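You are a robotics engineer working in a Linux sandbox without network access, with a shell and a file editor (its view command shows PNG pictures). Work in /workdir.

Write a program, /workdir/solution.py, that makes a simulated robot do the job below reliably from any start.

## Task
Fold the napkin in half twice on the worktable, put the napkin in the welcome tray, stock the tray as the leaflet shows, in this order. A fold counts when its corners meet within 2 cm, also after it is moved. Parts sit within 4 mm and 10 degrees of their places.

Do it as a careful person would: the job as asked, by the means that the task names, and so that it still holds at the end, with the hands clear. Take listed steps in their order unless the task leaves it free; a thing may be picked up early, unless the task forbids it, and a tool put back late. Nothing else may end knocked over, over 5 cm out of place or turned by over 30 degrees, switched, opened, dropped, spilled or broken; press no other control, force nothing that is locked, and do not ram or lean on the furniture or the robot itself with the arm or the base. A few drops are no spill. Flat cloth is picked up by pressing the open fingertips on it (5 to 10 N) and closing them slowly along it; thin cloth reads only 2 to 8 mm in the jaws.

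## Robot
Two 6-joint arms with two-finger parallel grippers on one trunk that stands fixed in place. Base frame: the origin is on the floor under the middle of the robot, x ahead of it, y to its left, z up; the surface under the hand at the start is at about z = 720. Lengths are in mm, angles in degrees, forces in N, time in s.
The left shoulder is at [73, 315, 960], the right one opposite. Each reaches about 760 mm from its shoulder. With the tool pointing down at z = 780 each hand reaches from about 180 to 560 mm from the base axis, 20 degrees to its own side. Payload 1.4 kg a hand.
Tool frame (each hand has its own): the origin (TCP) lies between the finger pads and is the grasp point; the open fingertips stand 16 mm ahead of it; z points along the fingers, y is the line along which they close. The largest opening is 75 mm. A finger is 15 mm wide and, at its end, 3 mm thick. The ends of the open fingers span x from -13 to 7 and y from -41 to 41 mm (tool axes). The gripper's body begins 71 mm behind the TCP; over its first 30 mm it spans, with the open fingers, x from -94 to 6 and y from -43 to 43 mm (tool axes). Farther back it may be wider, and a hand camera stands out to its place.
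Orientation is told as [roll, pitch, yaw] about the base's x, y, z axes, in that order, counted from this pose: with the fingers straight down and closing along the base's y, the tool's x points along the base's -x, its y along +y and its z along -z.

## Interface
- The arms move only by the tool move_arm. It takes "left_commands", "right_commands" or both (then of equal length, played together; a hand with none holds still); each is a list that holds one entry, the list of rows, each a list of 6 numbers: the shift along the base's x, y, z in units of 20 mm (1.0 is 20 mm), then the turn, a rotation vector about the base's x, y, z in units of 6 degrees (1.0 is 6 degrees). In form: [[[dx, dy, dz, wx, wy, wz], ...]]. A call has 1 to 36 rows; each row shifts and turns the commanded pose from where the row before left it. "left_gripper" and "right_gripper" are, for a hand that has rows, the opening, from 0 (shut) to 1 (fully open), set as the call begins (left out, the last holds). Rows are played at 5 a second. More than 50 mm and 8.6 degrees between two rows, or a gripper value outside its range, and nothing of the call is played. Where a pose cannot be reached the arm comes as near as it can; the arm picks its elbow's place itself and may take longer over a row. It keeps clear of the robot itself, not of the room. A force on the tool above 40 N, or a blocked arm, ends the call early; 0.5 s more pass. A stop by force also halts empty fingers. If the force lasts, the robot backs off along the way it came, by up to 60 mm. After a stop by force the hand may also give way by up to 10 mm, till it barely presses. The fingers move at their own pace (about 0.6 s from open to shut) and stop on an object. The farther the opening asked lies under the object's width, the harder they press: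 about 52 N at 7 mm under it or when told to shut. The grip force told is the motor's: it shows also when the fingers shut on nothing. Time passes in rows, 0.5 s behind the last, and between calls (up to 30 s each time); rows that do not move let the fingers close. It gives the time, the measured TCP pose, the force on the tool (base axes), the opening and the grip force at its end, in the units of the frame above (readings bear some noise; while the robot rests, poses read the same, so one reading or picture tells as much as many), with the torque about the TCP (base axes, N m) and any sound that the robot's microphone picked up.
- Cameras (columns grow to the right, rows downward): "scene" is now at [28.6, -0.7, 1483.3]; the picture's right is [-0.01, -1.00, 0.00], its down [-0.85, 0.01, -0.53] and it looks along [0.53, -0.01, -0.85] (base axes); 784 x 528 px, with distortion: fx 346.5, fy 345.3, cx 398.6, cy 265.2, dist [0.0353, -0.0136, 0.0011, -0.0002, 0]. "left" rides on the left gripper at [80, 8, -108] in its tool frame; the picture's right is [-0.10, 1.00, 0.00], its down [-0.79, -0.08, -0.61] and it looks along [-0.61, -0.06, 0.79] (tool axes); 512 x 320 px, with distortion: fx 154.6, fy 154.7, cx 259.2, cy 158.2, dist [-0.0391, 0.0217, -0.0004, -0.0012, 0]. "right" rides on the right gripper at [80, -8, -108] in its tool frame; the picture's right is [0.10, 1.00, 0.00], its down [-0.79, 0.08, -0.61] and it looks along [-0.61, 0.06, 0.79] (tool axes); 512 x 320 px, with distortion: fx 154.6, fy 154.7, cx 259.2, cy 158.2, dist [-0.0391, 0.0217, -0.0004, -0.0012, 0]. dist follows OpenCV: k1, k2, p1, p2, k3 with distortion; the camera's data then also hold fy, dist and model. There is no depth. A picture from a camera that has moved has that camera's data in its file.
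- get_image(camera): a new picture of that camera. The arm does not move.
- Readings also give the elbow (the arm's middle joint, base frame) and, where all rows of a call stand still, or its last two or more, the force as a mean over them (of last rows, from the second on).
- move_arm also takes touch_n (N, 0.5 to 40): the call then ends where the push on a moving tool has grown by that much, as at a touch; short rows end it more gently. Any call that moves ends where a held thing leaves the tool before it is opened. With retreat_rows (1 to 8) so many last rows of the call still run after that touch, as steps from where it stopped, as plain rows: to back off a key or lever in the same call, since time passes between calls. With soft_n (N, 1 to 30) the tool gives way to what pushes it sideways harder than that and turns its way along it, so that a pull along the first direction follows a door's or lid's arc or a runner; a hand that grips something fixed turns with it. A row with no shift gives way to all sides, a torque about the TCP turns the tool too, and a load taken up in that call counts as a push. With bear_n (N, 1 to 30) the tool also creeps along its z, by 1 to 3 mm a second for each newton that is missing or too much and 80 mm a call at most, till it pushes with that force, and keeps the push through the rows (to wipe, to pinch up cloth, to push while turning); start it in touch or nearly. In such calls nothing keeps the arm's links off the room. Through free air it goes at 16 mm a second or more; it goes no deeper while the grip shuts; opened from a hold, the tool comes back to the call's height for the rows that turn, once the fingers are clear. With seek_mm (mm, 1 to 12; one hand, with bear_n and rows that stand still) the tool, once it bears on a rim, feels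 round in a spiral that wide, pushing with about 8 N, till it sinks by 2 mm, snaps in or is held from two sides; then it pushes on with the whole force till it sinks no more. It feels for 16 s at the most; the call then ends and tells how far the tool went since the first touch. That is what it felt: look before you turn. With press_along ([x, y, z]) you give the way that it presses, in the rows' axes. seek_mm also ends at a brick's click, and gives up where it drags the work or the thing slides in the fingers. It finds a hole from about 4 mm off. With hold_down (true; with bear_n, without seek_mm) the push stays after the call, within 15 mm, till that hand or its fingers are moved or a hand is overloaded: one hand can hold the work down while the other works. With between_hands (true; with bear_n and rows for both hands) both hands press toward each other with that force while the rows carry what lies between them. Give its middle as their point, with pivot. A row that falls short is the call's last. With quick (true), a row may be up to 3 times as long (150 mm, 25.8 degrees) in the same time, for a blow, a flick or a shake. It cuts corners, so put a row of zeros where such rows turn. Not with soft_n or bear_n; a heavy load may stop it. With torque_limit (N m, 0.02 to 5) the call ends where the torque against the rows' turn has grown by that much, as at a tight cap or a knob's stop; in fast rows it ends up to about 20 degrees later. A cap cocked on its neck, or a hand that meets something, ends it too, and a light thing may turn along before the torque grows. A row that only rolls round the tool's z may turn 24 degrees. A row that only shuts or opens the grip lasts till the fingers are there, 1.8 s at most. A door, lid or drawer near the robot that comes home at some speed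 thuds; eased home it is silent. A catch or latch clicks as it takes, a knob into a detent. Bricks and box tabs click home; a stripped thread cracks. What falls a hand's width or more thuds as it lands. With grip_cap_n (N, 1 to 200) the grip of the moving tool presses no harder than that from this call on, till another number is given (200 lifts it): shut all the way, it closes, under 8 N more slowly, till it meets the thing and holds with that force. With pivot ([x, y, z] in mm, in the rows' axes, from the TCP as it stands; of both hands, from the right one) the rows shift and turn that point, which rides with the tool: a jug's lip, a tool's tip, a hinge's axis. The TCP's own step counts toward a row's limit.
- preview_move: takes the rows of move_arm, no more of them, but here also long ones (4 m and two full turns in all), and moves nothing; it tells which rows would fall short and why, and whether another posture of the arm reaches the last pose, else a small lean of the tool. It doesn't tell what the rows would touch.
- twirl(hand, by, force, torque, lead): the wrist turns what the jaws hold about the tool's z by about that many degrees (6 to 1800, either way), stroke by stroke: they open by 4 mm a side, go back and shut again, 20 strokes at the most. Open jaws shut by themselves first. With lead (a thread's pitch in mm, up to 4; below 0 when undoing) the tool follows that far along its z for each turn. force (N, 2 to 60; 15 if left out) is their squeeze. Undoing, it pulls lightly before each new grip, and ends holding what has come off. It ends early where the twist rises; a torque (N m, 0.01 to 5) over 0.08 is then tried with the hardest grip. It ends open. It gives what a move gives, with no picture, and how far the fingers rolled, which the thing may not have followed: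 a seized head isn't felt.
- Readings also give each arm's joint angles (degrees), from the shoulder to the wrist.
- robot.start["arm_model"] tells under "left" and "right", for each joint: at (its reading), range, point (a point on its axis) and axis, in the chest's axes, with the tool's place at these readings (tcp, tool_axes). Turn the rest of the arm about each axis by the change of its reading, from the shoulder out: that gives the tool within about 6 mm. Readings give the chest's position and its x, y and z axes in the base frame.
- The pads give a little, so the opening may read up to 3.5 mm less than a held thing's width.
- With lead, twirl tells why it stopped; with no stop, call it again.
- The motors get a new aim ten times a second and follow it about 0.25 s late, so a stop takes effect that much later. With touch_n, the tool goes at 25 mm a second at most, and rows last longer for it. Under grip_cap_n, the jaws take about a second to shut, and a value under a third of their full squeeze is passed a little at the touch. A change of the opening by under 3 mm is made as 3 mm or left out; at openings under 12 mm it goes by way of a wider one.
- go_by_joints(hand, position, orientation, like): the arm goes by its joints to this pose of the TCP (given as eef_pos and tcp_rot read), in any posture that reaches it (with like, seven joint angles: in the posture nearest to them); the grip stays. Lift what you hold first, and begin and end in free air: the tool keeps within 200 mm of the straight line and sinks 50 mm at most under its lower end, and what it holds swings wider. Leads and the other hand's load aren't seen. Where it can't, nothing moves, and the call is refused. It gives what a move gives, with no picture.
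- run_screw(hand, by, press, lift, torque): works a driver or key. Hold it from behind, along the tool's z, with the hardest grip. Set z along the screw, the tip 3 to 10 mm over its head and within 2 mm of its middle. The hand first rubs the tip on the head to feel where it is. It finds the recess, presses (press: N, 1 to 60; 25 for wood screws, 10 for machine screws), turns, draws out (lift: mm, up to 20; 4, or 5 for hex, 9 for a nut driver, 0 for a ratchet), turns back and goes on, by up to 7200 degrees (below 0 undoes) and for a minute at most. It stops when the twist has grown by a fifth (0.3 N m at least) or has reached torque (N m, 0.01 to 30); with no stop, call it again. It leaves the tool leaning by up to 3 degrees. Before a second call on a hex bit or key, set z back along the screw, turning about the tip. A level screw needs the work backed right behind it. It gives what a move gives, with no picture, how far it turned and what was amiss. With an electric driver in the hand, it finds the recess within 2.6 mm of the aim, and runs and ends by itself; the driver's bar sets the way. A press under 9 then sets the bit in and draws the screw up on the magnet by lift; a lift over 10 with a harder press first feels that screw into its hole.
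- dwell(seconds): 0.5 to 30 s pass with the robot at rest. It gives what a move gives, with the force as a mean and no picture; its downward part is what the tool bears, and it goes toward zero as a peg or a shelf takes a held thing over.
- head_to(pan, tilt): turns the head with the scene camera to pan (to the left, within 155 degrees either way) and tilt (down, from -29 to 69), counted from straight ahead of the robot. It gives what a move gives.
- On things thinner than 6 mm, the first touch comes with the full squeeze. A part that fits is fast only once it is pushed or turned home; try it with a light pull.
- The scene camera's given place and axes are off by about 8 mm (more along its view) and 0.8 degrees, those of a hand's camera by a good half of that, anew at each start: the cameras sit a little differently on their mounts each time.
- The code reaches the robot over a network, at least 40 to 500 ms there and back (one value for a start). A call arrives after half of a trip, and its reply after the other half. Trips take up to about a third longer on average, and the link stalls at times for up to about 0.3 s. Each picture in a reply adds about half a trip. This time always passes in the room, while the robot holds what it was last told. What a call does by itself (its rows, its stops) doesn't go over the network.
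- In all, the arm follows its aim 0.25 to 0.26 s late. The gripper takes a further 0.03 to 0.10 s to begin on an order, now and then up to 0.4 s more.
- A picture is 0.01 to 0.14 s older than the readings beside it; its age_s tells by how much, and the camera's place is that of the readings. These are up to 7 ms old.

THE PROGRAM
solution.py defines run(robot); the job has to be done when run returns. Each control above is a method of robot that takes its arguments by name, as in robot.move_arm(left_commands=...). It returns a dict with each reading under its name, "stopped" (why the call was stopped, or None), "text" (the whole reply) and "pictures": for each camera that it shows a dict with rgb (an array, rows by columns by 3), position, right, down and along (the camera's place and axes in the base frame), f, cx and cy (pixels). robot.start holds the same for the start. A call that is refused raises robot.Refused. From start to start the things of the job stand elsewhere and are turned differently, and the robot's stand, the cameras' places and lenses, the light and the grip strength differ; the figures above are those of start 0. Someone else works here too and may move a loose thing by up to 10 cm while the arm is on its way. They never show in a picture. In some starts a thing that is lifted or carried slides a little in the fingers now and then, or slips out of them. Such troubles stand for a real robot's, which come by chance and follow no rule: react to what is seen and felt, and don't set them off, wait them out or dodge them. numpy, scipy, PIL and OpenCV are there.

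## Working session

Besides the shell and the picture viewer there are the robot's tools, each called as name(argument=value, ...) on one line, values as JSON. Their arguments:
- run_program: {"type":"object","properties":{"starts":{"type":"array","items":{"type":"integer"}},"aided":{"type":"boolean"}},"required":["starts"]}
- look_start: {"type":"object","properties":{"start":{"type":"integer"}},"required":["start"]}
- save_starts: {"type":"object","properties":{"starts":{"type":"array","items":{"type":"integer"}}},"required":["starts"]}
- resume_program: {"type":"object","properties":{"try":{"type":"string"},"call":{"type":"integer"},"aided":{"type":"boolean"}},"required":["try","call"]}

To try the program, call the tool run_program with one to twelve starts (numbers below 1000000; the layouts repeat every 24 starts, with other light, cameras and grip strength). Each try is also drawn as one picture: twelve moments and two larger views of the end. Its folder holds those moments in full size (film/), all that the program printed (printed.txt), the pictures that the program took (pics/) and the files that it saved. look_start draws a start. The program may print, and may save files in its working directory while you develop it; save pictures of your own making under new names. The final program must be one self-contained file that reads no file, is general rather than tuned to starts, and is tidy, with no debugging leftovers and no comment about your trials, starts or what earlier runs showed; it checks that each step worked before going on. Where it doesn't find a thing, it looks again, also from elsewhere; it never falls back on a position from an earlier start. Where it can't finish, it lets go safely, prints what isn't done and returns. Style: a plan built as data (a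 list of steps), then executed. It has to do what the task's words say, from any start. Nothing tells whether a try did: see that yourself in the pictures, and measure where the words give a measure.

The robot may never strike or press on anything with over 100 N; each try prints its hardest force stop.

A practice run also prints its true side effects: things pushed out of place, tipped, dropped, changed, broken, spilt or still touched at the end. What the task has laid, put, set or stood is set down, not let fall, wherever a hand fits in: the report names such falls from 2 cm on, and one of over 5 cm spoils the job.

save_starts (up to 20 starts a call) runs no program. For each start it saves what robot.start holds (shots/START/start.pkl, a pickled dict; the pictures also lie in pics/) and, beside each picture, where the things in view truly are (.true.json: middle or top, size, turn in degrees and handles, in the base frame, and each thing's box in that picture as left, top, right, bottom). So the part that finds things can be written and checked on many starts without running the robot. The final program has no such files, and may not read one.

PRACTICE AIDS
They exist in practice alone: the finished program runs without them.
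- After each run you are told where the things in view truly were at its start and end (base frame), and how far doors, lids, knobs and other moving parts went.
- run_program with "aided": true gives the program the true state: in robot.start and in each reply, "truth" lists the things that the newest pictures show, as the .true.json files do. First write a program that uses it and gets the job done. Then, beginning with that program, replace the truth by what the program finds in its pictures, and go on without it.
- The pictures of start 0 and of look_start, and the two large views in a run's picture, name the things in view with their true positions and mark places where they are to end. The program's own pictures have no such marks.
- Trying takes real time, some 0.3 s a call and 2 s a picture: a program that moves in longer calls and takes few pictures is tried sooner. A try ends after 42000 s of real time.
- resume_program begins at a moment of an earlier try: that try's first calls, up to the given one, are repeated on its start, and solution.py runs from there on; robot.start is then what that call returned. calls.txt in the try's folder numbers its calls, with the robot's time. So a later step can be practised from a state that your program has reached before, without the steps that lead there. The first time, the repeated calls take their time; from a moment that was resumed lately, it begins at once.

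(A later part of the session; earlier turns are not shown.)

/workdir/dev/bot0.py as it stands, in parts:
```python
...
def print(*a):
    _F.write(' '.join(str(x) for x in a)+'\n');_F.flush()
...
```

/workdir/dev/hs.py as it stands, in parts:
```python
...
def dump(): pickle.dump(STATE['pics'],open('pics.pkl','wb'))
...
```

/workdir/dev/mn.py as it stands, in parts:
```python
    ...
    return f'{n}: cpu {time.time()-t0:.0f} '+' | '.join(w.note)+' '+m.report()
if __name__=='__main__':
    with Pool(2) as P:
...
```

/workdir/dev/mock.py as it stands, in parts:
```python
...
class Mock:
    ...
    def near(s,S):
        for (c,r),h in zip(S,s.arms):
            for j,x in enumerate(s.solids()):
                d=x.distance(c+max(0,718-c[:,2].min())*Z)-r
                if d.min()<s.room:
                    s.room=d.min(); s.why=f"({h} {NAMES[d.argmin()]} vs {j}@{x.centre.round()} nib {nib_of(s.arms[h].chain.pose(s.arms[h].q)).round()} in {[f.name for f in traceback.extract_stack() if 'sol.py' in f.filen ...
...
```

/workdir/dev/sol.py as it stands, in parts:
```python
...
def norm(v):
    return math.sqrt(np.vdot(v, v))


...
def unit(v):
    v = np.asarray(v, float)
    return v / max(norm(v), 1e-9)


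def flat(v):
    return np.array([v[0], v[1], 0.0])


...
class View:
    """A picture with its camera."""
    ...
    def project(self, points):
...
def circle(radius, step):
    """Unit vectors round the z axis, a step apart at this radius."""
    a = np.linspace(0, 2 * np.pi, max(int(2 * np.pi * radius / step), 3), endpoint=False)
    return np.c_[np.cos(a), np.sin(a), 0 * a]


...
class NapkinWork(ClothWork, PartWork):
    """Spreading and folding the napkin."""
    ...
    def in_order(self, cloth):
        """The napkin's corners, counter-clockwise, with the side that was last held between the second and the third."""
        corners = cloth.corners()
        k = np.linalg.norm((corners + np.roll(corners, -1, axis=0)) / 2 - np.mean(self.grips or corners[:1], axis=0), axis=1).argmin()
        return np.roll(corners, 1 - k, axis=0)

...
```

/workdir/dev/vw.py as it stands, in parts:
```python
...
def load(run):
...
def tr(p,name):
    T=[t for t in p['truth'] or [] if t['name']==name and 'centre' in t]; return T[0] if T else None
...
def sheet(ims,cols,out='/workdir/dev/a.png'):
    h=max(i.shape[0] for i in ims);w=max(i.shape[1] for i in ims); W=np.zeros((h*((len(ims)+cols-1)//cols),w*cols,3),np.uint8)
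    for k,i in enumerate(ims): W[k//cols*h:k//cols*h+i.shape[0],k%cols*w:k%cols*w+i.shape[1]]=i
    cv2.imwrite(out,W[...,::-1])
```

```bash
cd /workdir; cd dev; cat variants.txt | tail -20; cat rl.sh; cat t162.py
```

```text
#!/bin/bash
for d in $(ls -d /workdir/runs/*_start* | sort | tail -$1); do echo "== $(basename $d)"; grep -E "VARIANT|RES|MISS press|Trace|Error|stopped" $d/log.txt | sed -E 's/^\[[0-9]+ [0-9]+s ([0-9]+)r\]/\1/; s/ +/ /g; s/amp [0-9.]+ //' | cut -c1-150; done
from vw import *
import os
rows=[]
for r in sorted(os.listdir('../runs')):
    if r[:3] not in('114','095') or r[:3]=='095' and int(r[9:])//24%2: continue
    P=load(r); F=glob.glob(f'../runs/{r}/fold_again*.pkl')+glob.glob(f'../runs/{r}/fold2*.pkl')
    import hl; OFF=pickle.load(open(F[0],'rb'))[1]
    for i,p in enumerate(P):
        if p.get('what')=='fold_again':
            last=lambda f:[q for q in P[:i] if f(q)][-1]
            st=[last(lambda q:q['tag']=='stage' and q['stage']==s) for s in('shut','hang')]
            b=last(lambda q:q.get('what')=='swivel'); f1=last(lambda q:q.get('what')=='fold_once'); pre=last(lambda q:q.get('what')=='spread')
            oc=lambda q:np.array(tr(q,'napkin')['own_corners'],float)+OFF
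            C=[oc(q) for q in [b]+st+[p]]; c0=oc(pre)
            topl=c0[:,0]<c0[:,0].mean(); near=C[0][:,0]<C[0][:,0].mean()
            o=[np.flatnonzero((near==n)&(topl==t))[0] for n,t in((1,1),(1,0),(0,0),(0,1))]
            s=np.sign(C[0][:,1].mean()-OFF[1]-tr(b,'napkin')['centre'][1])
            S=[q for q in P[:i] if q['n']>b['n'] and q['tag']=='stripes' and q['pinch'].opening>60]
            rows.append(dict(r=r,n=p['n'],s=s,o=o,C=[c[o] for c in C],c0=c0[o],c1=oc(f1)[o],press=[(q['what'],q['miss'],q['pose']) for q in S],pinch=S[0]['pinch'],shut=st[0]['poses'][int(s<0)],hang=st[1]['poses'][int(s<0)],op=[q['openings'][::int(s)] for q in st],ns=(pre['n'],f1['n'],b['n']),OFF=OFF))
pickle.dump(rows,open('f2rows.pkl','wb'))
```

```bash
cd /workdir/dev; cat src/g_cloth.py; cat vw.py; cat p_lab12.py; cat hl.py
```

```text
# ---------------------------------------------------------------- seeing the napkin

NAPKIN = 291.5
CHECK = 27.3


@dataclass
class Bend:
    """A convex bend of an outline: its point, the ways along the outline from it, and its angle."""
    point: np.ndarray
    ahead: np.ndarray
    behind: np.ndarray
    angle: float
    index: int

    @property
    def inward(self):
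        return heading(bearing(self.ahead) + self.angle / 2)

    @property
    def hold(self):
        """Where to pinch it, and the hand's yaw."""
        inset = np.clip(19 / np.tan(np.radians(self.angle / 2)), 15, 38)
        return self.point + inset * self.inward, bearing(self.inward)


@dataclass
class Cloth:
    """The napkin's outline on the table, counter-clockwise, a point every two millimetres.

    `weave` holds, for each point, four times the direction of the checks beside it as a complex number.
    `redness` is the pattern at the `points` inside the outline.
    """
    outline: np.ndarray
    weave: np.ndarray
    points: np.ndarray
    redness: np.ndarray

    def phase(self, point, across):
        """How far a point lies beyond the middle of the nearest red stripe, counted along `across`."""
        d = self.points - point
        weights = np.exp(-(d @ across / 20) ** 2 / 2 - (d @ np.cross(Z, across) / 25) ** 2 / 2)
        return -np.angle((weights * self.redness) @ np.exp(2j * np.pi * (d @ across) / CHECK)) * CHECK / (2 * np.pi)

    def on_border(self, points, across):
        """The points moved along `across` onto the nearest border between a red and a white stripe."""
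        phases = np.array([self.phase(point, across) for point in points])
        border = np.sign(np.sin(2 * np.pi * phases / CHECK).sum()) * CHECK / 4
        return [point + wrap(border - phase, CHECK) * across for point, phase in zip(points, phases)]

    @property
    def area(self):
        return cv2.contourArea(self.outline[:, :2].astype(np.float32))

    @property
    def middle(self):
        m = cv2.moments(self.outline[:, :2].astype(np.float32))
        return np.array([m['m10'] / m['m00'], m['m01'] / m['m00'], TABLE_Z])

    def corners(self):
        """The corners of the four straight sides that fit the outline best: near right, far right, far left, near left."""
        box = cv2.boxPoints(cv2.minAreaRect(self.outline[:, :2].astype(np.float32))).astype(float)
        box = np.c_[box, np.full(4, TABLE_Z)]
        box = box[np.argsort([bearing(p - box.mean(0)) for p in box])]
        sides, tangents = [], np.roll(self.outline, -2, axis=0) - np.roll(self.outline, 2, axis=0)
        for a, b in zip(box, np.roll(box, -1, axis=0)):
            u = unit(b - a)
            n = np.cross(Z, u)
            s, d = (self.outline - a) @ u, (self.outline - a) @ n
            near = (np.abs(s / norm(b - a) - 0.5) < 0.42) & (d < 0.4 * np.abs((box - a) @ n).max()) & (tangents @ u > 6.5)
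            slope, offset = np.polyfit(s[near], d[near], 1) if near.sum() > 5 else (0, 0)
            sides.append((a + offset * n, u + slope * n))
        return np.array([p + u * np.linalg.lstsq(np.c_[u, -v], q - p, rcond=None)[0][0]
                         for (p, u), (q, v) in zip(sides[-1:] + sides[:-1], sides)])

    def sides(self):
        """The lengths of the right, far, left and near side."""
        corners = self.corners()
        return np.linalg.norm(np.roll(corners, -1, axis=0) - corners, axis=1)

    def bends(self):
        n = 14
        ahead, behind = (np.roll(self.outline, k, axis=0) - self.outline for k in (-n, n))
        angles = np.degrees(np.arctan2(np.cross(ahead, behind)[:, 2], (ahead * behind).sum(1))) % 360
        bends = []
        for i in np.flatnonzero((angles == ndimage.minimum_filter1d(angles, 2 * n + 1, mode='wrap')) & (angles < 165)):
            sides = [self.outline.take(i + way * np.arange(4, 24), axis=0, mode='wrap') for way in (1, -1)]
            u, v = (unit(side[10:].mean(0) - side[:10].mean(0)) for side in sides)
            along = np.linalg.lstsq(np.c_[u, -v], sides[1].mean(0) - sides[0].mean(0), rcond=None)[0][0]
            tip = sides[0].mean(0) + along * u - self.outline[i]
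            bends.append(Bend(self.outline[i] + unit(tip) * min(norm(tip), 6), u, v, (bearing(v) - bearing(u)) % 360, i))
        return [bend for bend in bends if bend.angle < 165]

    def alignment(self, indices, way):
        """How well the checks beside these points of the outline follow a direction, from -1 to 1."""
        return (self.weave.take(indices, mode='wrap') * np.exp(-4j * np.radians(bearing(way)))).real.mean()

    def squareness(self, bend):
        """How much a bend looks like one of the napkin's own corners, from 0 to 1."""
        steps = np.arange(4, 24)
        aligned = min(self.alignment(bend.index + steps, bend.ahead), self.alignment(bend.index - steps, bend.behind))
        return np.clip(aligned / 0.6, 0, 1) * np.clip((35 - abs(bend.angle - 88)) / 20, 0, 1)

    def hems(self):
        """Stretches of the outline between two bends as (merit, start, end). Long, straight ones along the checks are best."""
        found = []
        for a, b in itertools.permutations(self.bends(), 2):
            chord = b.point - a.point
            part = np.arange(a.index, a.index + (b.index - a.index) % len(self.outline)) % len(self.outline)
            if 110 < norm(chord) < 1.25 * NAPKIN and 2 * len(part) < 1.5 * norm(chord):
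                off = np.abs((self.outline[part] - a.point) @ np.cross(Z, unit(chord)))
                merit = norm(chord) * (0.3 + 0.7 * self.alignment(part, chord)) - 2.5 * off.mean()
                merit += sum(50 * self.squareness(bend) - 0.4 * max(bend.angle - 100, 0) for bend in (a, b))
                found.append((merit - 3 * max(norm(chord) - NAPKIN - 14, 0), a, b))
        return sorted(found, key=lambda hem: -hem[0])

    def far_sides(self):
        """For a heap: pairs of bends, far enough apart for two hands, as (merit, right, left). The farthest are best."""
        return [(2 * (a.point[0] + b.point[0]), a, b) for a, b in itertools.permutations(self.bends(), 2)
                if b.point[1] - a.point[1] > 105]


def stripe_phase(view, hidden_by, point, across):
    """How far a point of flat cloth lies beyond the middle of the nearest red stripe in a hand's picture."""
    s, d = np.meshgrid(np.arange(-1.5 * CHECK, 1.5 * CHECK + 0.1, 0.5), np.arange(-14, 15.0))
    uv = view.project(point + s[..., None] * across + d[..., None] * np.cross(Z, across))
    L, shown = logs(sample(view.rgb, uv)), sample(hidden_by.astype(np.float32), uv) < 0.01
    waves = np.stack([np.ones_like(s), np.cos(2 * np.pi * s / CHECK), np.sin(2 * np.pi * s / CHECK)], -1)
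    _, cos, sin = np.linalg.lstsq(waves[shown], (L[..., 0] - L[..., 1])[shown], rcond=None)[0]
    HOOK('stripes', math.hypot(cos, sin), sample(view.rgb, uv) * shown[..., None], view)
    if math.hypot(cos, sin) < 0.03:
        raise Trouble('the napkin is not where it was seen')
    return -math.atan2(sin, cos) * CHECK / (2 * np.pi)


def find_cloth(view, table, ignored, height):
    """The largest patch of red and white checks on the table, outside the `ignored` cells; None if there is none."""
    points = table.points + (height - TABLE_Z) * Z
    uv = view.project(points)
    L = logs(sample(view.rgb.astype(np.float32), uv))
    red, yellow = blur(L[..., 0] - L[..., 1], 0.5), blur(L[..., 1] - L[..., 2], 0.6)
    wood = table.known & view.shows(uv)
    paler = np.median(yellow[wood]) - yellow
    pale = (paler > 0.165) & (L.max(-1) > 3.7) & view.shows(uv) & ~ignored
    checks = shrink(pale & (red > np.median(red[wood]) + 0.3), 1)
    count, labels, stats, _ = cv2.connectedComponentsWithStats(shrink(grow(pale & grow(checks, 15), 1), 2).astype(np.uint8))
    if count < 2 or stats[1:, 4].max() * CELL ** 2 < 6000:
        return None
    core = ndimage.binary_fill_holes(grow(labels == 1 + stats[1:, 4].argmax(), 2) & pale)
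    around = grow(core, 12) & ~grow(core, 6) & ~pale & ~ignored
    white = shrink(core, 1) & (red < local_mean(red, shrink(core, 1), 6))
    level = local_mean(yellow, around, 8)
    share = (level - yellow) / np.maximum(level - local_mean(yellow, white, 6), 0.1)
    mask = ndimage.binary_fill_holes(shrink(core, 2) | grow(core, 5) & (share > 0.5) & ~ignored)
    mask = grow(shrink(mask, 1), 1)
    fine = cv2.resize(blur(mask, 0.8), None, fx=2, fy=2) > 0.5
    contour = max(cv2.findContours(fine.astype(np.uint8), cv2.RETR_EXTERNAL, cv2.CHAIN_APPROX_NONE)[0], key=len)[:, 0]
    line = table.low + (contour[:, ::-1] - 0.5) * CELL / 2
    line = ndimage.gaussian_filter1d(line, 1.5, axis=0, mode='wrap')
    if cv2.contourArea(line.astype(np.float32), True) < 0:
        line = line[::-1]
    marks = np.r_[0, np.cumsum(np.linalg.norm(np.diff(line, axis=0), axis=1))]
    line = resampled(line, marks, np.arange(0, marks[-1], 2))
    cells = tuple(np.clip((line - table.low) / CELL, 0, np.array(mask.shape) - 1).astype(int).T)
    inner = shrink(mask, 1)
    pattern = (red - local_mean(red, inner, 5)) * inner
    ways, power = np.arange(0, 180, 15), []
    for way in ways:
        phase = points @ heading(way) * 2 * np.pi / CHECK
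        power.append(blur(blur(pattern * np.cos(phase), 6) ** 2 + blur(pattern * np.sin(phase), 6) ** 2, 4)[cells])
    weave = np.exp(4j * np.radians(ways)) @ power / (np.sum(power, axis=0) + 1e-9)
    weave /= np.abs(weave) + 0.15
    return Cloth(np.c_[line, np.full(len(line), TABLE_Z)], weave, table.points[inner], pattern[inner])
import sys,pickle,glob; sys.path.insert(0,'/workdir/dev')
from sol import *
def load(run):
    d=glob.glob(f'/workdir/runs/{run}')[0]; F=glob.glob(d+'/pics.pkl') or sorted(glob.glob(d+'/pics.part.*'))
    P=pickle.loads(b''.join(open(f,'rb').read() for f in F))
    import os
    calls=[int(l.split()[0]) for l in open(d+'/calls.txt') if 'get_image' in l]
    files=sorted((f for f in os.listdir(d+'/pics') if f.endswith('png') and not f.startswith('000')),key=lambda f:int(f.split('_')[0])); M=dict(zip(calls,files))
    for p in P:
        if p['view'].rgb is None:
            f=M[int(p['view'].file.split('_')[0])]; assert f.split('_')[1]==p['view'].file.split('_')[1]; p['view'].file=f
            v=p['view']; del v.rgb; v.__class__=Lazy; v.dir=d
            if p.get('hand') is not None and p['hand'].ndim==1: p['hand']=np.unpackbits(p['hand']).reshape(320,512)>0
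    return P
class Lazy(View):
    def rgb(s): return np.ascontiguousarray(cv2.imread(s.dir+'/pics/'+s.file)[...,::-1])
def tr(p,name):
    T=[t for t in p['truth'] or [] if t['name']==name and 'centre' in t]; return T[0] if T else None
def top(p,c,half=200,res=1.0,z=722,label='',mark=True):
    s=np.arange(half,-half,-res); x,y=np.meshgrid(c[0]+s,c[1]+s,indexing='ij'); v=p['view']
    P=np.stack([x,y,np.full(x.shape,z)],-1); uv=v.project(P)
    im=cv2.remap(v.rgb,uv[...,0].astype('f4'),uv[...,1].astype('f4'),cv2.INTER_CUBIC)
    t=tr(p,'napkin')
    if t and mark:
        for i,k in enumerate(t['own_corners']):
            k=v.p+(np.array(k)-v.p)*(z-v.p[2])/(k[2]-v.p[2]); q=(int((c[1]+half-k[1])/res),int((c[0]+half-k[0])/res))
            cv2.circle(im,q,3,(0,0,255),-1); cv2.putText(im,str(i),(q[0]+5,q[1]),0,.5,(0,0,255),1)
    cv2.putText(im,label,(3,14),0,.5,(0,90,0),2); return im
def sheet(ims,cols,out='/workdir/dev/a.png'):
    h=max(i.shape[0] for i in ims);w=max(i.shape[1] for i in ims); W=np.zeros((h*((len(ims)+cols-1)//cols),w*cols,3),np.uint8)
    for k,i in enumerate(ims): W[k//cols*h:k//cols*h+i.shape[0],k%cols*w:k%cols*w+i.shape[1]]=i
    cv2.imwrite(out,W[...,::-1])
import sys; sys.path.insert(0,'/workdir/dev')
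from hl import *
LIMIT=11500
class Late(BaseException): pass
_o=Worker.observe
def observe(s):
    if time.time()-STATE['t0']>LIMIT: raise Late
    _o(s)
Worker.observe=observe
def stored(f):
    def g(s,*a): store(s,f"{f.__name__}_{STATE['n']}"); return f(s,*a)
    g.__name__=f.__name__; return g
for st in PLAN:
    if st.work.__name__ in('fold_again','put_in_tray','stock_all'): st.work=stored(st.work)
def stage_hooks(w,other):
    def hook(tag,*a):
        other(tag,*a); P=list(STATE.get('P',{}).values())
        if tag in('shut','hang') and w.layers==2 and P[0].exact or tag in('lifted','hang','down') and P[0].squeeze<10:
            keep(w.body.picture('scene').placed(w.head.p,w.head.R),'stage',stage=tag,layers=w.layers,pinches=P,poses=[x.pose for x in STATE['P']],openings=[x.opening for x in STATE['P']])
            log('  STAGE',w.layers,tag,nap_state())
    return hook
_i=Job.__init__
def init(s,robot): _i(s,robot); part_hooks(s,stage_hooks(s,nap_hooks(s)))
Job.__init__=init
@guarded
def run(robot):
    try: sol.run(robot); log('END')
    except Late: log('LATE')
"""logging for the real flow: truth is used for the logs alone"""
from hs import *
import hs
KN={'schnapps flask':FLASK,'cranberry jam jar':CRANBERRY,'apricot jam jar':APRICOT,'little honey jar':HONEY,'pewter cup':CUP,'souvenir cow bell':BELL,'wooden heart':HEART}
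OFF=np.zeros(3)
def tpart(kind,near):
    T=[t for t in STATE['truth'] or [] if KN.get(t['name']) is kind and 'centre' in t]
    return min(T,key=lambda t:norm(t['centre']+OFF-near)) if T else None
def perr(p):
    t=tpart(p.kind,p.middle)
    if not t: return '?'
    return f"{p.middle-t['centre']-OFF} tilt {np.degrees(np.arccos(clamp(p.pose[1][2,2]))):.0f}/{t['tilt']}"
def toff(kind,pocket,near):
    t=tpart(kind,near); y=truth('welcome tray')
    if not(t and y): return '?'
    T=Tray(np.array(y['centre'],float),y['yaw']); s=Tray.seat(T.rack,pocket)[0]
    return f"{np.array(t['centre'])-s-kind.height/2*Z} tilt {t['tilt']}"+(f" yaw {wrap(t['yaw']-y['yaw'],180):.0f}" if kind.slab else '')
def part_hooks(w,other=None):
    def hook(tag,*a):
        if tag=='sight':
            p,s,v=a; log('SIGHT',p.kind.name,'err',perr(s),'moved',s.middle-p.middle,f'score {s.score:.0f} fit {s.fit:.2f}'); STATE['pics'][-1].update(parts=[s],what='sight')
        elif tag=='atpick':
            arm,pick,mv=a; STATE['mv']=mv; log('PICK',arm.name,mv.hold.kind.name,'ypl',ypl(pick.pose[1]),'w',mv.hold.width,'pad',mv.hold.pad[2],'open',pick.opening,f'cost {mv.cost:.1f}','err',arm.pose[0]-pick.pose[0],'goal',mv.goal.pocket,mv.goal.pose[0])
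        elif tag=='inhand':
            h,foot,fit,v,pose,hand=a; p=replace(h,foot=foot).part_at(pose)
            log('  inhand',f'fit {fit:.2f}','shift',foot[0]-h.foot[0],'turn',np.degrees(turn_of(foot[1]@h.foot[1].T)),'err',perr(p))
            if STATE['pics'][-1]['view'] is not v: keep(v,'glance',pose=pose)
            STATE['pics'][-1].update(parts=[p],what='inhand',hold=h,hand=hand,tool=pose)
        elif tag=='level': log('  level',a[0])
        elif tag=='rack':
            r,fit,v,b=a; log('  rack',f'fit {fit:.2f}',r[0]-w.tray.rack[0],np.degrees(turn_of(r[1]@w.tray.axes.T))); STATE['pics'][-1]['view'] is v and STATE['pics'][-1].update(rack=r,seated=dict(w.seated))
        elif tag=='off': mv=STATE['mv']; log('  OFF',a[0],'true',toff(mv.hold.kind,mv.goal.pocket,a[1].pose[0]))
        elif tag in('down','over','rim') and len(a)>1:
            f=unit(flat(-a[1][1]@a[0].camera.p)); d=a[0].pose[0]-a[1][0]; log('  '+tag.upper(),np.array([d@f,d@np.cross(Z,f),d[2]]),'F',a[0].force)
        elif tag=='set': log('  SET',a[0].hold.part_at(a[0].pose).pose[0]-a[1][0],'F',a[0].force)
        elif tag=='kept': log('  KEPT',round(angle_between(a[0].foot[1],a[1].foot[1])),a[1].foot[0]-a[0].foot[0])
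        elif tag=='inpocket':
            s,seat,v,pocket=a; keep(v,'glance',what='seated',parts=[s],seat=seat,pocket=pocket,hand=w.right.own_pixels(),seated=dict(w.seated)); R=seat[1].T@s.pose[1]
            log('INPOCKET',s.kind.name,sits_in(s,seat),s.pose[0]-seat[0],f'tilt {np.degrees(np.arccos(clamp(R[2,2]))):.0f} yaw {wrap(bearing(R[:,0]),180):.0f} fit {s.fit:.2f} score {s.score:.0f} true',toff(s.kind,pocket,s.middle))
        elif tag=='seated': log('SEATED',a[0].name); dump()
        elif tag=='final': p,k=a; log('FINAL',p.kind.name,f'{p.fit:.2f} {p.score:.0f}',toff(p.kind,k,p.middle))
        elif tag=='trouble': log('TROUBLE',a[0],[l.split('in ')[-1] for l in traceback.format_exc().split('\n') if 'File' in l][-4:]); dump()
        elif other: other(tag,*a)
    sol.HOOK=hook
_obs=Worker.observe
def obs(s):
    t0=time.process_time(); _obs(s); T=[t for t in STATE['truth'] or [] if t['name']=='worktable']
    if T: OFF[:2]=(s.table.low+s.table.high)/2-T[0]['top'][:2]
    y=truth('welcome tray'); STATE['pics'][-1].update(parts=list(map(replace,s.loose)),cloth=s.cloth,tray=s.tray)
    bad=[f'{p.kind.name[:5]} {p.score:.0f} {perr(p)}' for p in s.loose if p.score<SURE or not tpart(p.kind,p.middle) or norm(p.middle-tpart(p.kind,p.middle)['centre']-OFF)>8] if y else [f'{p.kind.name[:5]} {p.score:.0f} {p.middle}' for p in s.loose if p.score<SURE]
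    log(f'OBSERVE cpu {time.process_time()-t0:.1f}',*([ 'tray',(s.tray.centre-y['centre']-OFF)[:2],round(wrap(s.tray.yaw-y['yaw']),1),y['centre'][:2],y['yaw']] if y else []),*bad)
Worker.observe=obs
hs.nap=lambda *a:None
def store(w,name):
    r=w.body.robot; w.body.robot=w.body.last=None; pickle.dump((w.__dict__,OFF),open(name+'.pkl','wb')); w.body.robot=r; log('SAVED',name,'after call',STATE['n'])
def restored(cls,robot,path):
    w=cls.__new__(cls); w.__dict__,OFF[:]=pickle.load(open(path,'rb')); w.body.robot=robot; return w
Kind.__reduce__=lambda k:(kind_named,(k.name,))
def kind_named(n): return [k for k in KN.values() if k.name==n][0]

def nap_state():
    t=truth('napkin')
    if not t or 'own_corners' not in t: return '?'
    oc=OC(); xy=max(norm((a-b)[:2]) for a in oc for b in oc)
    return f"gaps {gaps()} xy {xy:.0f} z {(oc[:,2]-720).round().astype(int).tolist()}"
def nap_hooks(w):
    def hook(tag,*a):
        if tag=='plan':
            STATE['P']=a[0]; [p for p in STATE['pics'] if p['tag']=='scene'][-1].update(pinches=list(a[0].values())); log('PLAN',w.handlings,[(x.name[0],p.point.round(),round(p.yaw),p.lean) for x,p in a[0].items()])
        elif tag=='note': log('NOTE',a[0])
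        elif tag=='stripes': STATE['stripes']=a
        elif tag=='miss':
            when,arm,pinch,miss=a; amp,patch,v=STATE['stripes']; keep(v,'stripes',what=when,patch=patch,miss=miss,pose=arm.pose,pinch=pinch,opening=arm.opening); d=nib_of(arm.pose)-pinch.point
            log(f'  MISS {when} {arm.name} op {pinch.opening} {miss:.1f} amp {amp:.2f} believed {d@heading(pinch.yaw+90):.1f} along {d@heading(pinch.yaw):.1f} z {d[2]:.1f} roll {np.degrees(arm.pose[1][2,1]):.1f}')
        elif tag in('shut','lifted') and any(p.exact for p in STATE.get('P',{}).values()): log('  ',tag,*[f'{x.name[0]} open {x.opening}' for x in STATE['P']])
        elif tag=='did':
            STATE['pics'][-1].update(what=a[0].work.__name__,ok=a[1]); log('DID',a[0].work.__name__,a[1],nap_state()); dump()
    return hook
_see=ClothWork.see_cloth
def see_cloth(s):
    c=_see(s); STATE['pics'][-1].update(grips=list(s.grips),layers=s.layers,open_corner=s.open_corner,seen=True)
    try: m=s.measures(); log('CLOTH',f'area {c.area/NAPKIN**2:.2f} sides',m[0].round(),'blunt',m[1].round(),nap_state())
    except Exception as e: log('CLOTH',e)
    return c
ClothWork.see_cloth=see_cloth
```

```bash
cd /workdir/dev; cat > t170.py <<'E'
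from vw import *
R=pickle.load(open('f2rows.pkl','rb'))
np.set_printoptions(linewidth=200)
out=[]
for r in R:
    c=r['C'][-1]; g=max(norm(a-b) for a in c for b in c)
    d=c-c[0]; s=r['s']
    c1=r['C'][0]
    # order: near-top, near-inner, far-inner, far-top
    out.append((g,f"{r['r'][9:]:>4}@{r['n']:<4} {'L' if s>0 else 'R'} g{g:3.0f} out{(-d[1:,0]).round().astype(int)} side{(s*d[1:,1]).round().astype(int)} z{(c[:,2]-720).round().astype(int)} | strip near(x,side){np.array([-(c1[1]-c1[0])[0],s*(c1[1]-c1[0])[1]]).round().astype(int)} far{np.array([(c1[2]-c1[3])[0],s*(c1[2]-c1[3])[1]]).round().astype(int)} op{r['op'][1][0]} lean{r['pinch'].lean}"))
for g,l in sorted(out): print(l)
E
python t170.py
```

```text
1013@234  R g  9 out[4 2 1] side[-4 -5  0] z[10  3  3  1] | strip near(x,side)[ 3 -3] far[-5 -1] op3.4 lean35
 976@217  R g  9 out[7 5 0] side[-1 -4  1] z[ 8 10  7  4] | strip near(x,side)[ 1 -5] far[-3 -1] op2.6 lean35
 969@224  R g  9 out[ 3  3 -4] side[7 2 5] z[8 6 1 1] | strip near(x,side)[ 1 -2] far[-1 -3] op3.2 lean40
 980@224  R g 10 out[ 5 -3 -4] side[-2 -1  0] z[5 4 1 1] | strip near(x,side)[ 2 -1] far[-2 -3] op3.2 lean40
 972@419  L g 11 out[ 5  7 -4] side[-6 -4 -2] z[8 7 1 2] | strip near(x,side)[ 1 -9] far[ 3 -3] op3.1 lean35
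1012@654  R g 12 out[-4 -2 -9] side[-3 -5 -4] z[7 2 1 1] | strip near(x,side)[ 0 -9] far[-1 -2] op2.8 lean35
1023@277  R g 13 out[ 1 -3 -4] side[-1  4  2] z[13  9  3  1] | strip near(x,side)[ 2 -2] far[3 0] op3.6 lean35
1009@1482 R g 16 out[-3 10 -4] side[ -1 -11  -4] z[9 5 5 1] | strip near(x,side)[-5  3] far[5 7] op2.7 lean40
1029@1306 L g 17 out[14  0 -1] side[-6 -4 -1] z[6 9 6 4] | strip near(x,side)[ 3 -1] far[-3 -3] op2.9 lean35
1027@889  L g 17 out[-2  4 -8] side[  6 -10   0] z[2 1 1 1] | strip near(x,side)[-3  2] far[3 0] op3.1 lean35
1021@167  L g 17 out[ 0 -3 -5] side[ -5 -15 -10] z[9 3 1 1] | strip near(x,side)[-2  0] far[  7 -12] op3.4 lean35
1016@1240 R g 21 out[-2 15  0] side[ -5 -15  -8] z[3 3 5 3] | strip near(x,side)[-4 -2] far[2 4] op3.0 lean35
1016@204  R g 23 out[14 -1 -7] side[-5 -1  3] z[6 7 1 1] | strip near(x,side)[ 2 -5] far[-5 -2] op3.0 lean35
 974@307  R g 24 out[ -5 -11 -18] side[-21  -7  -5] z[14 13  6  1] | strip near(x,side)[ 2 -4] far[-3 -1] op2.8 lean35
1014@220  L g 24 out[ 3 18 -2] side[  2 -14  -1] z[2 1 1 1] | strip near(x,side)[ 0 -3] far[ 6 -3] op2.7 lean35
1009@935  R g 24 out[14  0 -4] side[-11  -6   5] z[9 1 2 1] | strip near(x,side)[ 12 -16] far[-13 -10] op2.7 lean40
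1016@457  R g 25 out[14 10 16] side[-18  -1 -19] z[2 2 6 1] | strip near(x,side)[-2 -2] far[4 3] op3.0 lean35
1009@1183 L g 25 out[18 15 -5] side[ 1 -2  7] z[6 9 3 1] | strip near(x,side)[10  2] far[-7 14] op2.5 lean25
1016@737  R g 26 out[ 2 19  3] side[ 0 -3 -1] z[19  2  1  1] | strip near(x,side)[1 0] far[2 2] op2.8 lean35
 972@233  L g 26 out[17 -3 -7] side[-9 -6  2] z[3 1 2 1] | strip near(x,side)[10 -8] far[-4 -3] op3.1 lean30
1009@461  R g 26 out[ 11 -12  -9] side[-3 10 12] z[12  3  3  1] | strip near(x,side)[4 1] far[-3  4] op3.2 lean40
 960@208  L g 27 out[17 -6 -8] side[-14   0  -3] z[5 1 5 3] | strip near(x,side)[ 0 -2] far[2 2] op2.7 lean35
1016@1428 R g 28 out[ 11 -10 -11] side[ 3 16 20] z[17  1  6  1] | strip near(x,side)[ 9 -9] far[-6  2] op2.8 lean35
1012@201  R g 28 out[ 13 -11 -13] side[-9 -6  1] z[2 4 1 1] | strip near(x,side)[  8 -12] far[-13  -1] op2.8 lean35
1011@555  R g 28 out[-3 16 -1] side[  2 -19  -9] z[9 4 1 1] | strip near(x,side)[-3  1] far[2 2] op3.4 lean35
1025@298  L g 29 out[15 -3 -6] side[-14  -3   6] z[3 5 3 1] | strip near(x,side)[  8 -12] far[-5 -4] op2.7 lean35
1014@916  L g 30 out[ 14  -8 -13] side[-12  -8   1] z[8 4 4 1] | strip near(x,side)[  7 -10] far[-8 -7] op2.7 lean35
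1029@1132 R g 31 out[25  6  4] side[-18   3  -3] z[4 1 1 1] | strip near(x,side)[ 3 -1] far[-3 13] op3.0 lean35
1023@868  R g 31 out[  2 -17  -8] side[  3 -21   4] z[ 5  3 10  6] | strip near(x,side)[ 0 -4] far[  1 -18] op3.3 lean35
1018@282  L g 32 out[20 14 11] side[-25 -20 -18] z[11 12  3  1] | strip near(x,side)[ 3 -6] far[-1  1] op2.6 lean35
1025@1543 L g 35 out[24 27 26] side[  7 -22   2] z[4 4 1 3] | strip near(x,side)[28 -2] far[-11 -15] op3.5 lean35
 967@230  R g 35 out[ 13 -11 -12] side[-22  -1   1] z[ 3 10  2  1] | strip near(x,side)[ 1 -8] far[ 2 -2] op3.0 lean40
 962@216  L g 41 out[ 17 -18 -14] side[-13   8   0] z[5 3 1 1] | strip near(x,side)[ 4 -6] far[-1  2] op2.7 lean35
1029@1449 L g 42 out[10 36  5] side[  6 -16   0] z[19  5  4  1] | strip near(x,side)[10  5] far[4 0] op2.5 lean35
1027@222  L g 43 out[30 -1 -3] side[-31  -9  -6] z[1 1 1 1] | strip near(x,side)[  7 -11] far[-4 -3] op3.2 lean35
1011@1210 R g 56 out[ 4 23 10] side[  3 -49  -7] z[18  1  3  1] | strip near(x,side)[6 2] far[  3 -21] op3.6 lean35
```

```bash
cd /workdir/dev; cat > t171.py <<'E'
from vw import *
import os,hl
S=[]
for r in sorted(os.listdir('../runs')):
    if not('095'<=r[:3]<='199') or not os.path.isdir('../runs/'+r): continue
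    try: P=load(r)
    except Exception as e: print(r,'skip',str(e)[:40]); continue
    F=glob.glob(f'../runs/{r}/fold_again*.pkl')+glob.glob(f'../runs/{r}/fold2*.pkl')+glob.glob(f'../runs/095{r[3:]}/fold2*.pkl')
    if not F: continue
    OFF=pickle.load(open(F[0],'rb'))[1]
    for i,p in enumerate(P):
        if p.get('what') in('fold_once','swivel','fold_again','pat','put_in_tray','spread') and p.get('cloth') is not None and tr(p,'napkin'):
            v=p['view']; v=View(**{f:getattr(v,f) for f in View.__dataclass_fields__}) if hasattr(View,'__dataclass_fields__') else v
            S.append(dict(r=r,n=p['n'],what=p['what'],ok=p.get('ok'),cloth=p['cloth'],grips=p['grips'],oc=p['open_corner'],C=np.array(tr(p,'napkin')['own_corners'],float)+OFF,view=v,tray=p.get('tray')))
import collections; print(collections.Counter((s['r'][:3],s['what']) for s in S))
pickle.dump(S,open('/tmp/S.pkl','wb'))
E
time python t171.py 2>&1 | tail -12 | cut -c1-1500; cat f2.py
```

```text
Counter({('114', 'spread'): 35, ('114', 'fold_once'): 32, ('114', 'swivel'): 29, ('114', 'fold_again'): 27, ('095', 'spread'): 10, ('095', 'fold_once'): 10, ('095', 'swivel'): 10, ('095', 'fold_again'): 9, ('114', 'pat'): 9, ('114', 'put_in_tray'): 7, ('095', 'pat'): 4, ('095', 'put_in_tray'): 4})
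from hl import *
def order(w):
    C=OC(); s=np.sign(C[:,1].mean()-truth('napkin')['centre'][1]); return s
def fold2(w,o,shift=0,cshift=0,press=20,opening=72,inset=16,roll=0,fx=0,squeeze=60,copen=44,cpress=10,seq=0,steps=(),slow=0,relieve=None,then=None):
    keep(w.overview(),'scene'); C0=OC(); s=order(w); hem=w.left if s>0 else w.right
    def across_strip(closed,free):
        across=unit(free-closed)
        return [Pinch(closed+14*across,bearing(across),copen,press=cpress,exact=True,squeeze=squeeze),Pinch(free-inset*across,bearing(across),opening,press=press,exact=True,squeeze=squeeze)]
    w.across_strip=across_strip
    ob=w.off_border
    w.off_border=lambda arm,p: ob(arm,p)-(shift if arm is hem else cshift)*np.sign(heading(p.yaw+90)[0])
    mv=w.body.move
    def move(ways,**k):
        if k.get('push') and hem in ways and w.layers==2:
            k['push']=dict(k['push']); k['push'][hem]=k['push'][hem]+fx*X
            p=ways[hem][-1]; ways=dict(ways); ways[hem]=[by_nib(nib_of(p),turn(np.radians(-roll)*Y)@p[1])]
        return mv(ways,**k)
    w.body.move=move
    other=nap_hooks(w); gr=w.body.grip
    def note(tag):
        w.body.picture(hem.name if 0 else 'scene'); C=OC(); log('RES',tag,(C-C0)[o,0].astype(int),(s*(C-C0)[o,1]).astype(int),hem.opening,w.other(hem).opening,'hand',(nib_of(hem.pose)-STATE['p0']).round())
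    def grip(op,**k):
        if len(op)==2 and max(op.values())==0 and w.layers==2:
            if seq: a=w.other(hem) if seq>0 else hem; gr({a:0},rows=int(2+a.opening/8),grip_cap_n=60); note('first'); keep(w.glance(hem),'hstage',stage='first')
            for st in steps: gr({a:op[a] if seq and a is not hem else a.opening-st for a in op},rows=1,grip_cap_n=60)
            if steps: note('steps')
            if relieve:
                gr({**op,hem:relieve[0]},rows=14 if slow else 7,grip_cap_n=slow or 60); note('part'); keep(w.glance(hem),'hstage',stage='part')
                mv({hem:[shifted(STATE['poses'][hem],relieve[1]*Z)]},pace=4,rest=2); note('eased'); keep(w.glance(hem),'hstage',stage='eased')
            elif slow: gr(op,rows=12,grip_cap_n=slow); note('slow')
        return gr(op,**k)
    w.body.grip=grip
    class Done(BaseException): pass
    def hook(tag,*a):
        other(tag,*a)
        if tag in('pressed','shut','lifted','hang') and w.layers==2:
            keep(w.body.picture('scene').placed(w.head.p,w.head.R),'stage',stage=tag); C=OC()
            if tag=='pressed': STATE['p0']=nib_of(hem.pose); STATE['poses']=a[0]
            if tag=='hang': log('RES hang',(C[o,2]-nib_of(hem.pose)[2]).astype(int),hem.opening)
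            else: log('RES',tag,(C-C0)[o,0].astype(int),(s*(C-C0)[o,1]).astype(int),hem.opening,w.other(hem).opening,'hand',(nib_of(hem.pose)-STATE['p0']).round(),'roll',round(np.degrees(hem.pose[1][2,1])*s,1))
            if tag in('shut','lifted'): keep(w.glance(hem),'hstage',stage=tag)
    part_hooks(w,hook)
    Job.fold_again(w); w.body.picture('scene'); C=OC()
    log('RES end',max(gaps()),(C[o,0]-C[:,0].mean()).astype(int),(s*(C[o,1]-C[:,1].mean())).astype(int),(C[o,2]-720).astype(int))
    if then: w.see_cloth(); globals()[then](w)
STATES={960:(171,[0,3,2,1]),962:(182,[2,1,0,3]),967:(197,[0,3,2,1]),976:(187,[3,0,1,2]),974:(271,[0,3,2,1]),980:(184,[3,0,1,2]),972:(178,[1,0,3,2]),969:(189,[3,0,1,2])}
@guarded
def run(robot):
    st,k=variant(); n,o=STATES[st]
    w=restored(Job,robot,f'/workdir/runs/095_start{st}/fold2_{n}.pkl')
    fold2(w,o,**k)
real	0m5.829s
user	0m1.359s
sys	0m2.323s
```

```bash
cd /workdir/dev; cat > pk.py <<'E'
from vw import *
S=pickle.load(open('/tmp/S.pkl','rb'))
def gap(C): return max(norm(a-b) for a in C for b in C)
def ordered(s):
    w=NapkinWork.__new__(NapkinWork); w.grips=s['grips']; return w.in_order(s['cloth'])
def frame(s):
    "origin at closed/spine corner, u along closed edge toward free end, v along the spine"
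    a,b,c,d=ordered(s)
    O,A,B,K=(b,a,c,d) if s['oc']==3 else (c,d,b,a)
    return O,unit(A-O+K-B),unit(B-O+K-A)
def pic(s,res=0.75,lab=''):
    O,u,v=frame(s); t=np.arange(-18,185,res); U,V=np.meshgrid(t,t,indexing='ij'); vw=s['view']
    P=O+U[...,None]*u+V[...,None]*v+3*Z; uv=vw.project(P)
    im=cv2.remap(vw.rgb,uv[...,0].astype('f4'),uv[...,1].astype('f4'),cv2.INTER_CUBIC)
    im=np.clip(im*(225/np.percentile(im,97)),0,255).astype('u1')
    for k in s['C']:
        k=vw.p+(k-vw.p)*(723-vw.p[2])/(k[2]-vw.p[2]); q=np.linalg.lstsq(np.c_[u,v],flat(k-O),rcond=None)[0]
        cv2.circle(im,(int((q[1]+18)/res),int((q[0]+18)/res)),2,(0,0,255),-1)
    cv2.putText(im,f"{s['r'][9:]}@{s['n']} g{gap(s['C']):.0f} {lab}",(3,14),0,.5,(0,90,0),2); return im
if __name__=='__main__':
    T=sorted([s for s in S if s['what']=='fold_again'],key=lambda s:gap(s['C']))[:30]
    sheet([pic(s) for s in T],6)
E
python pk.py
```

```text
(no output)
```

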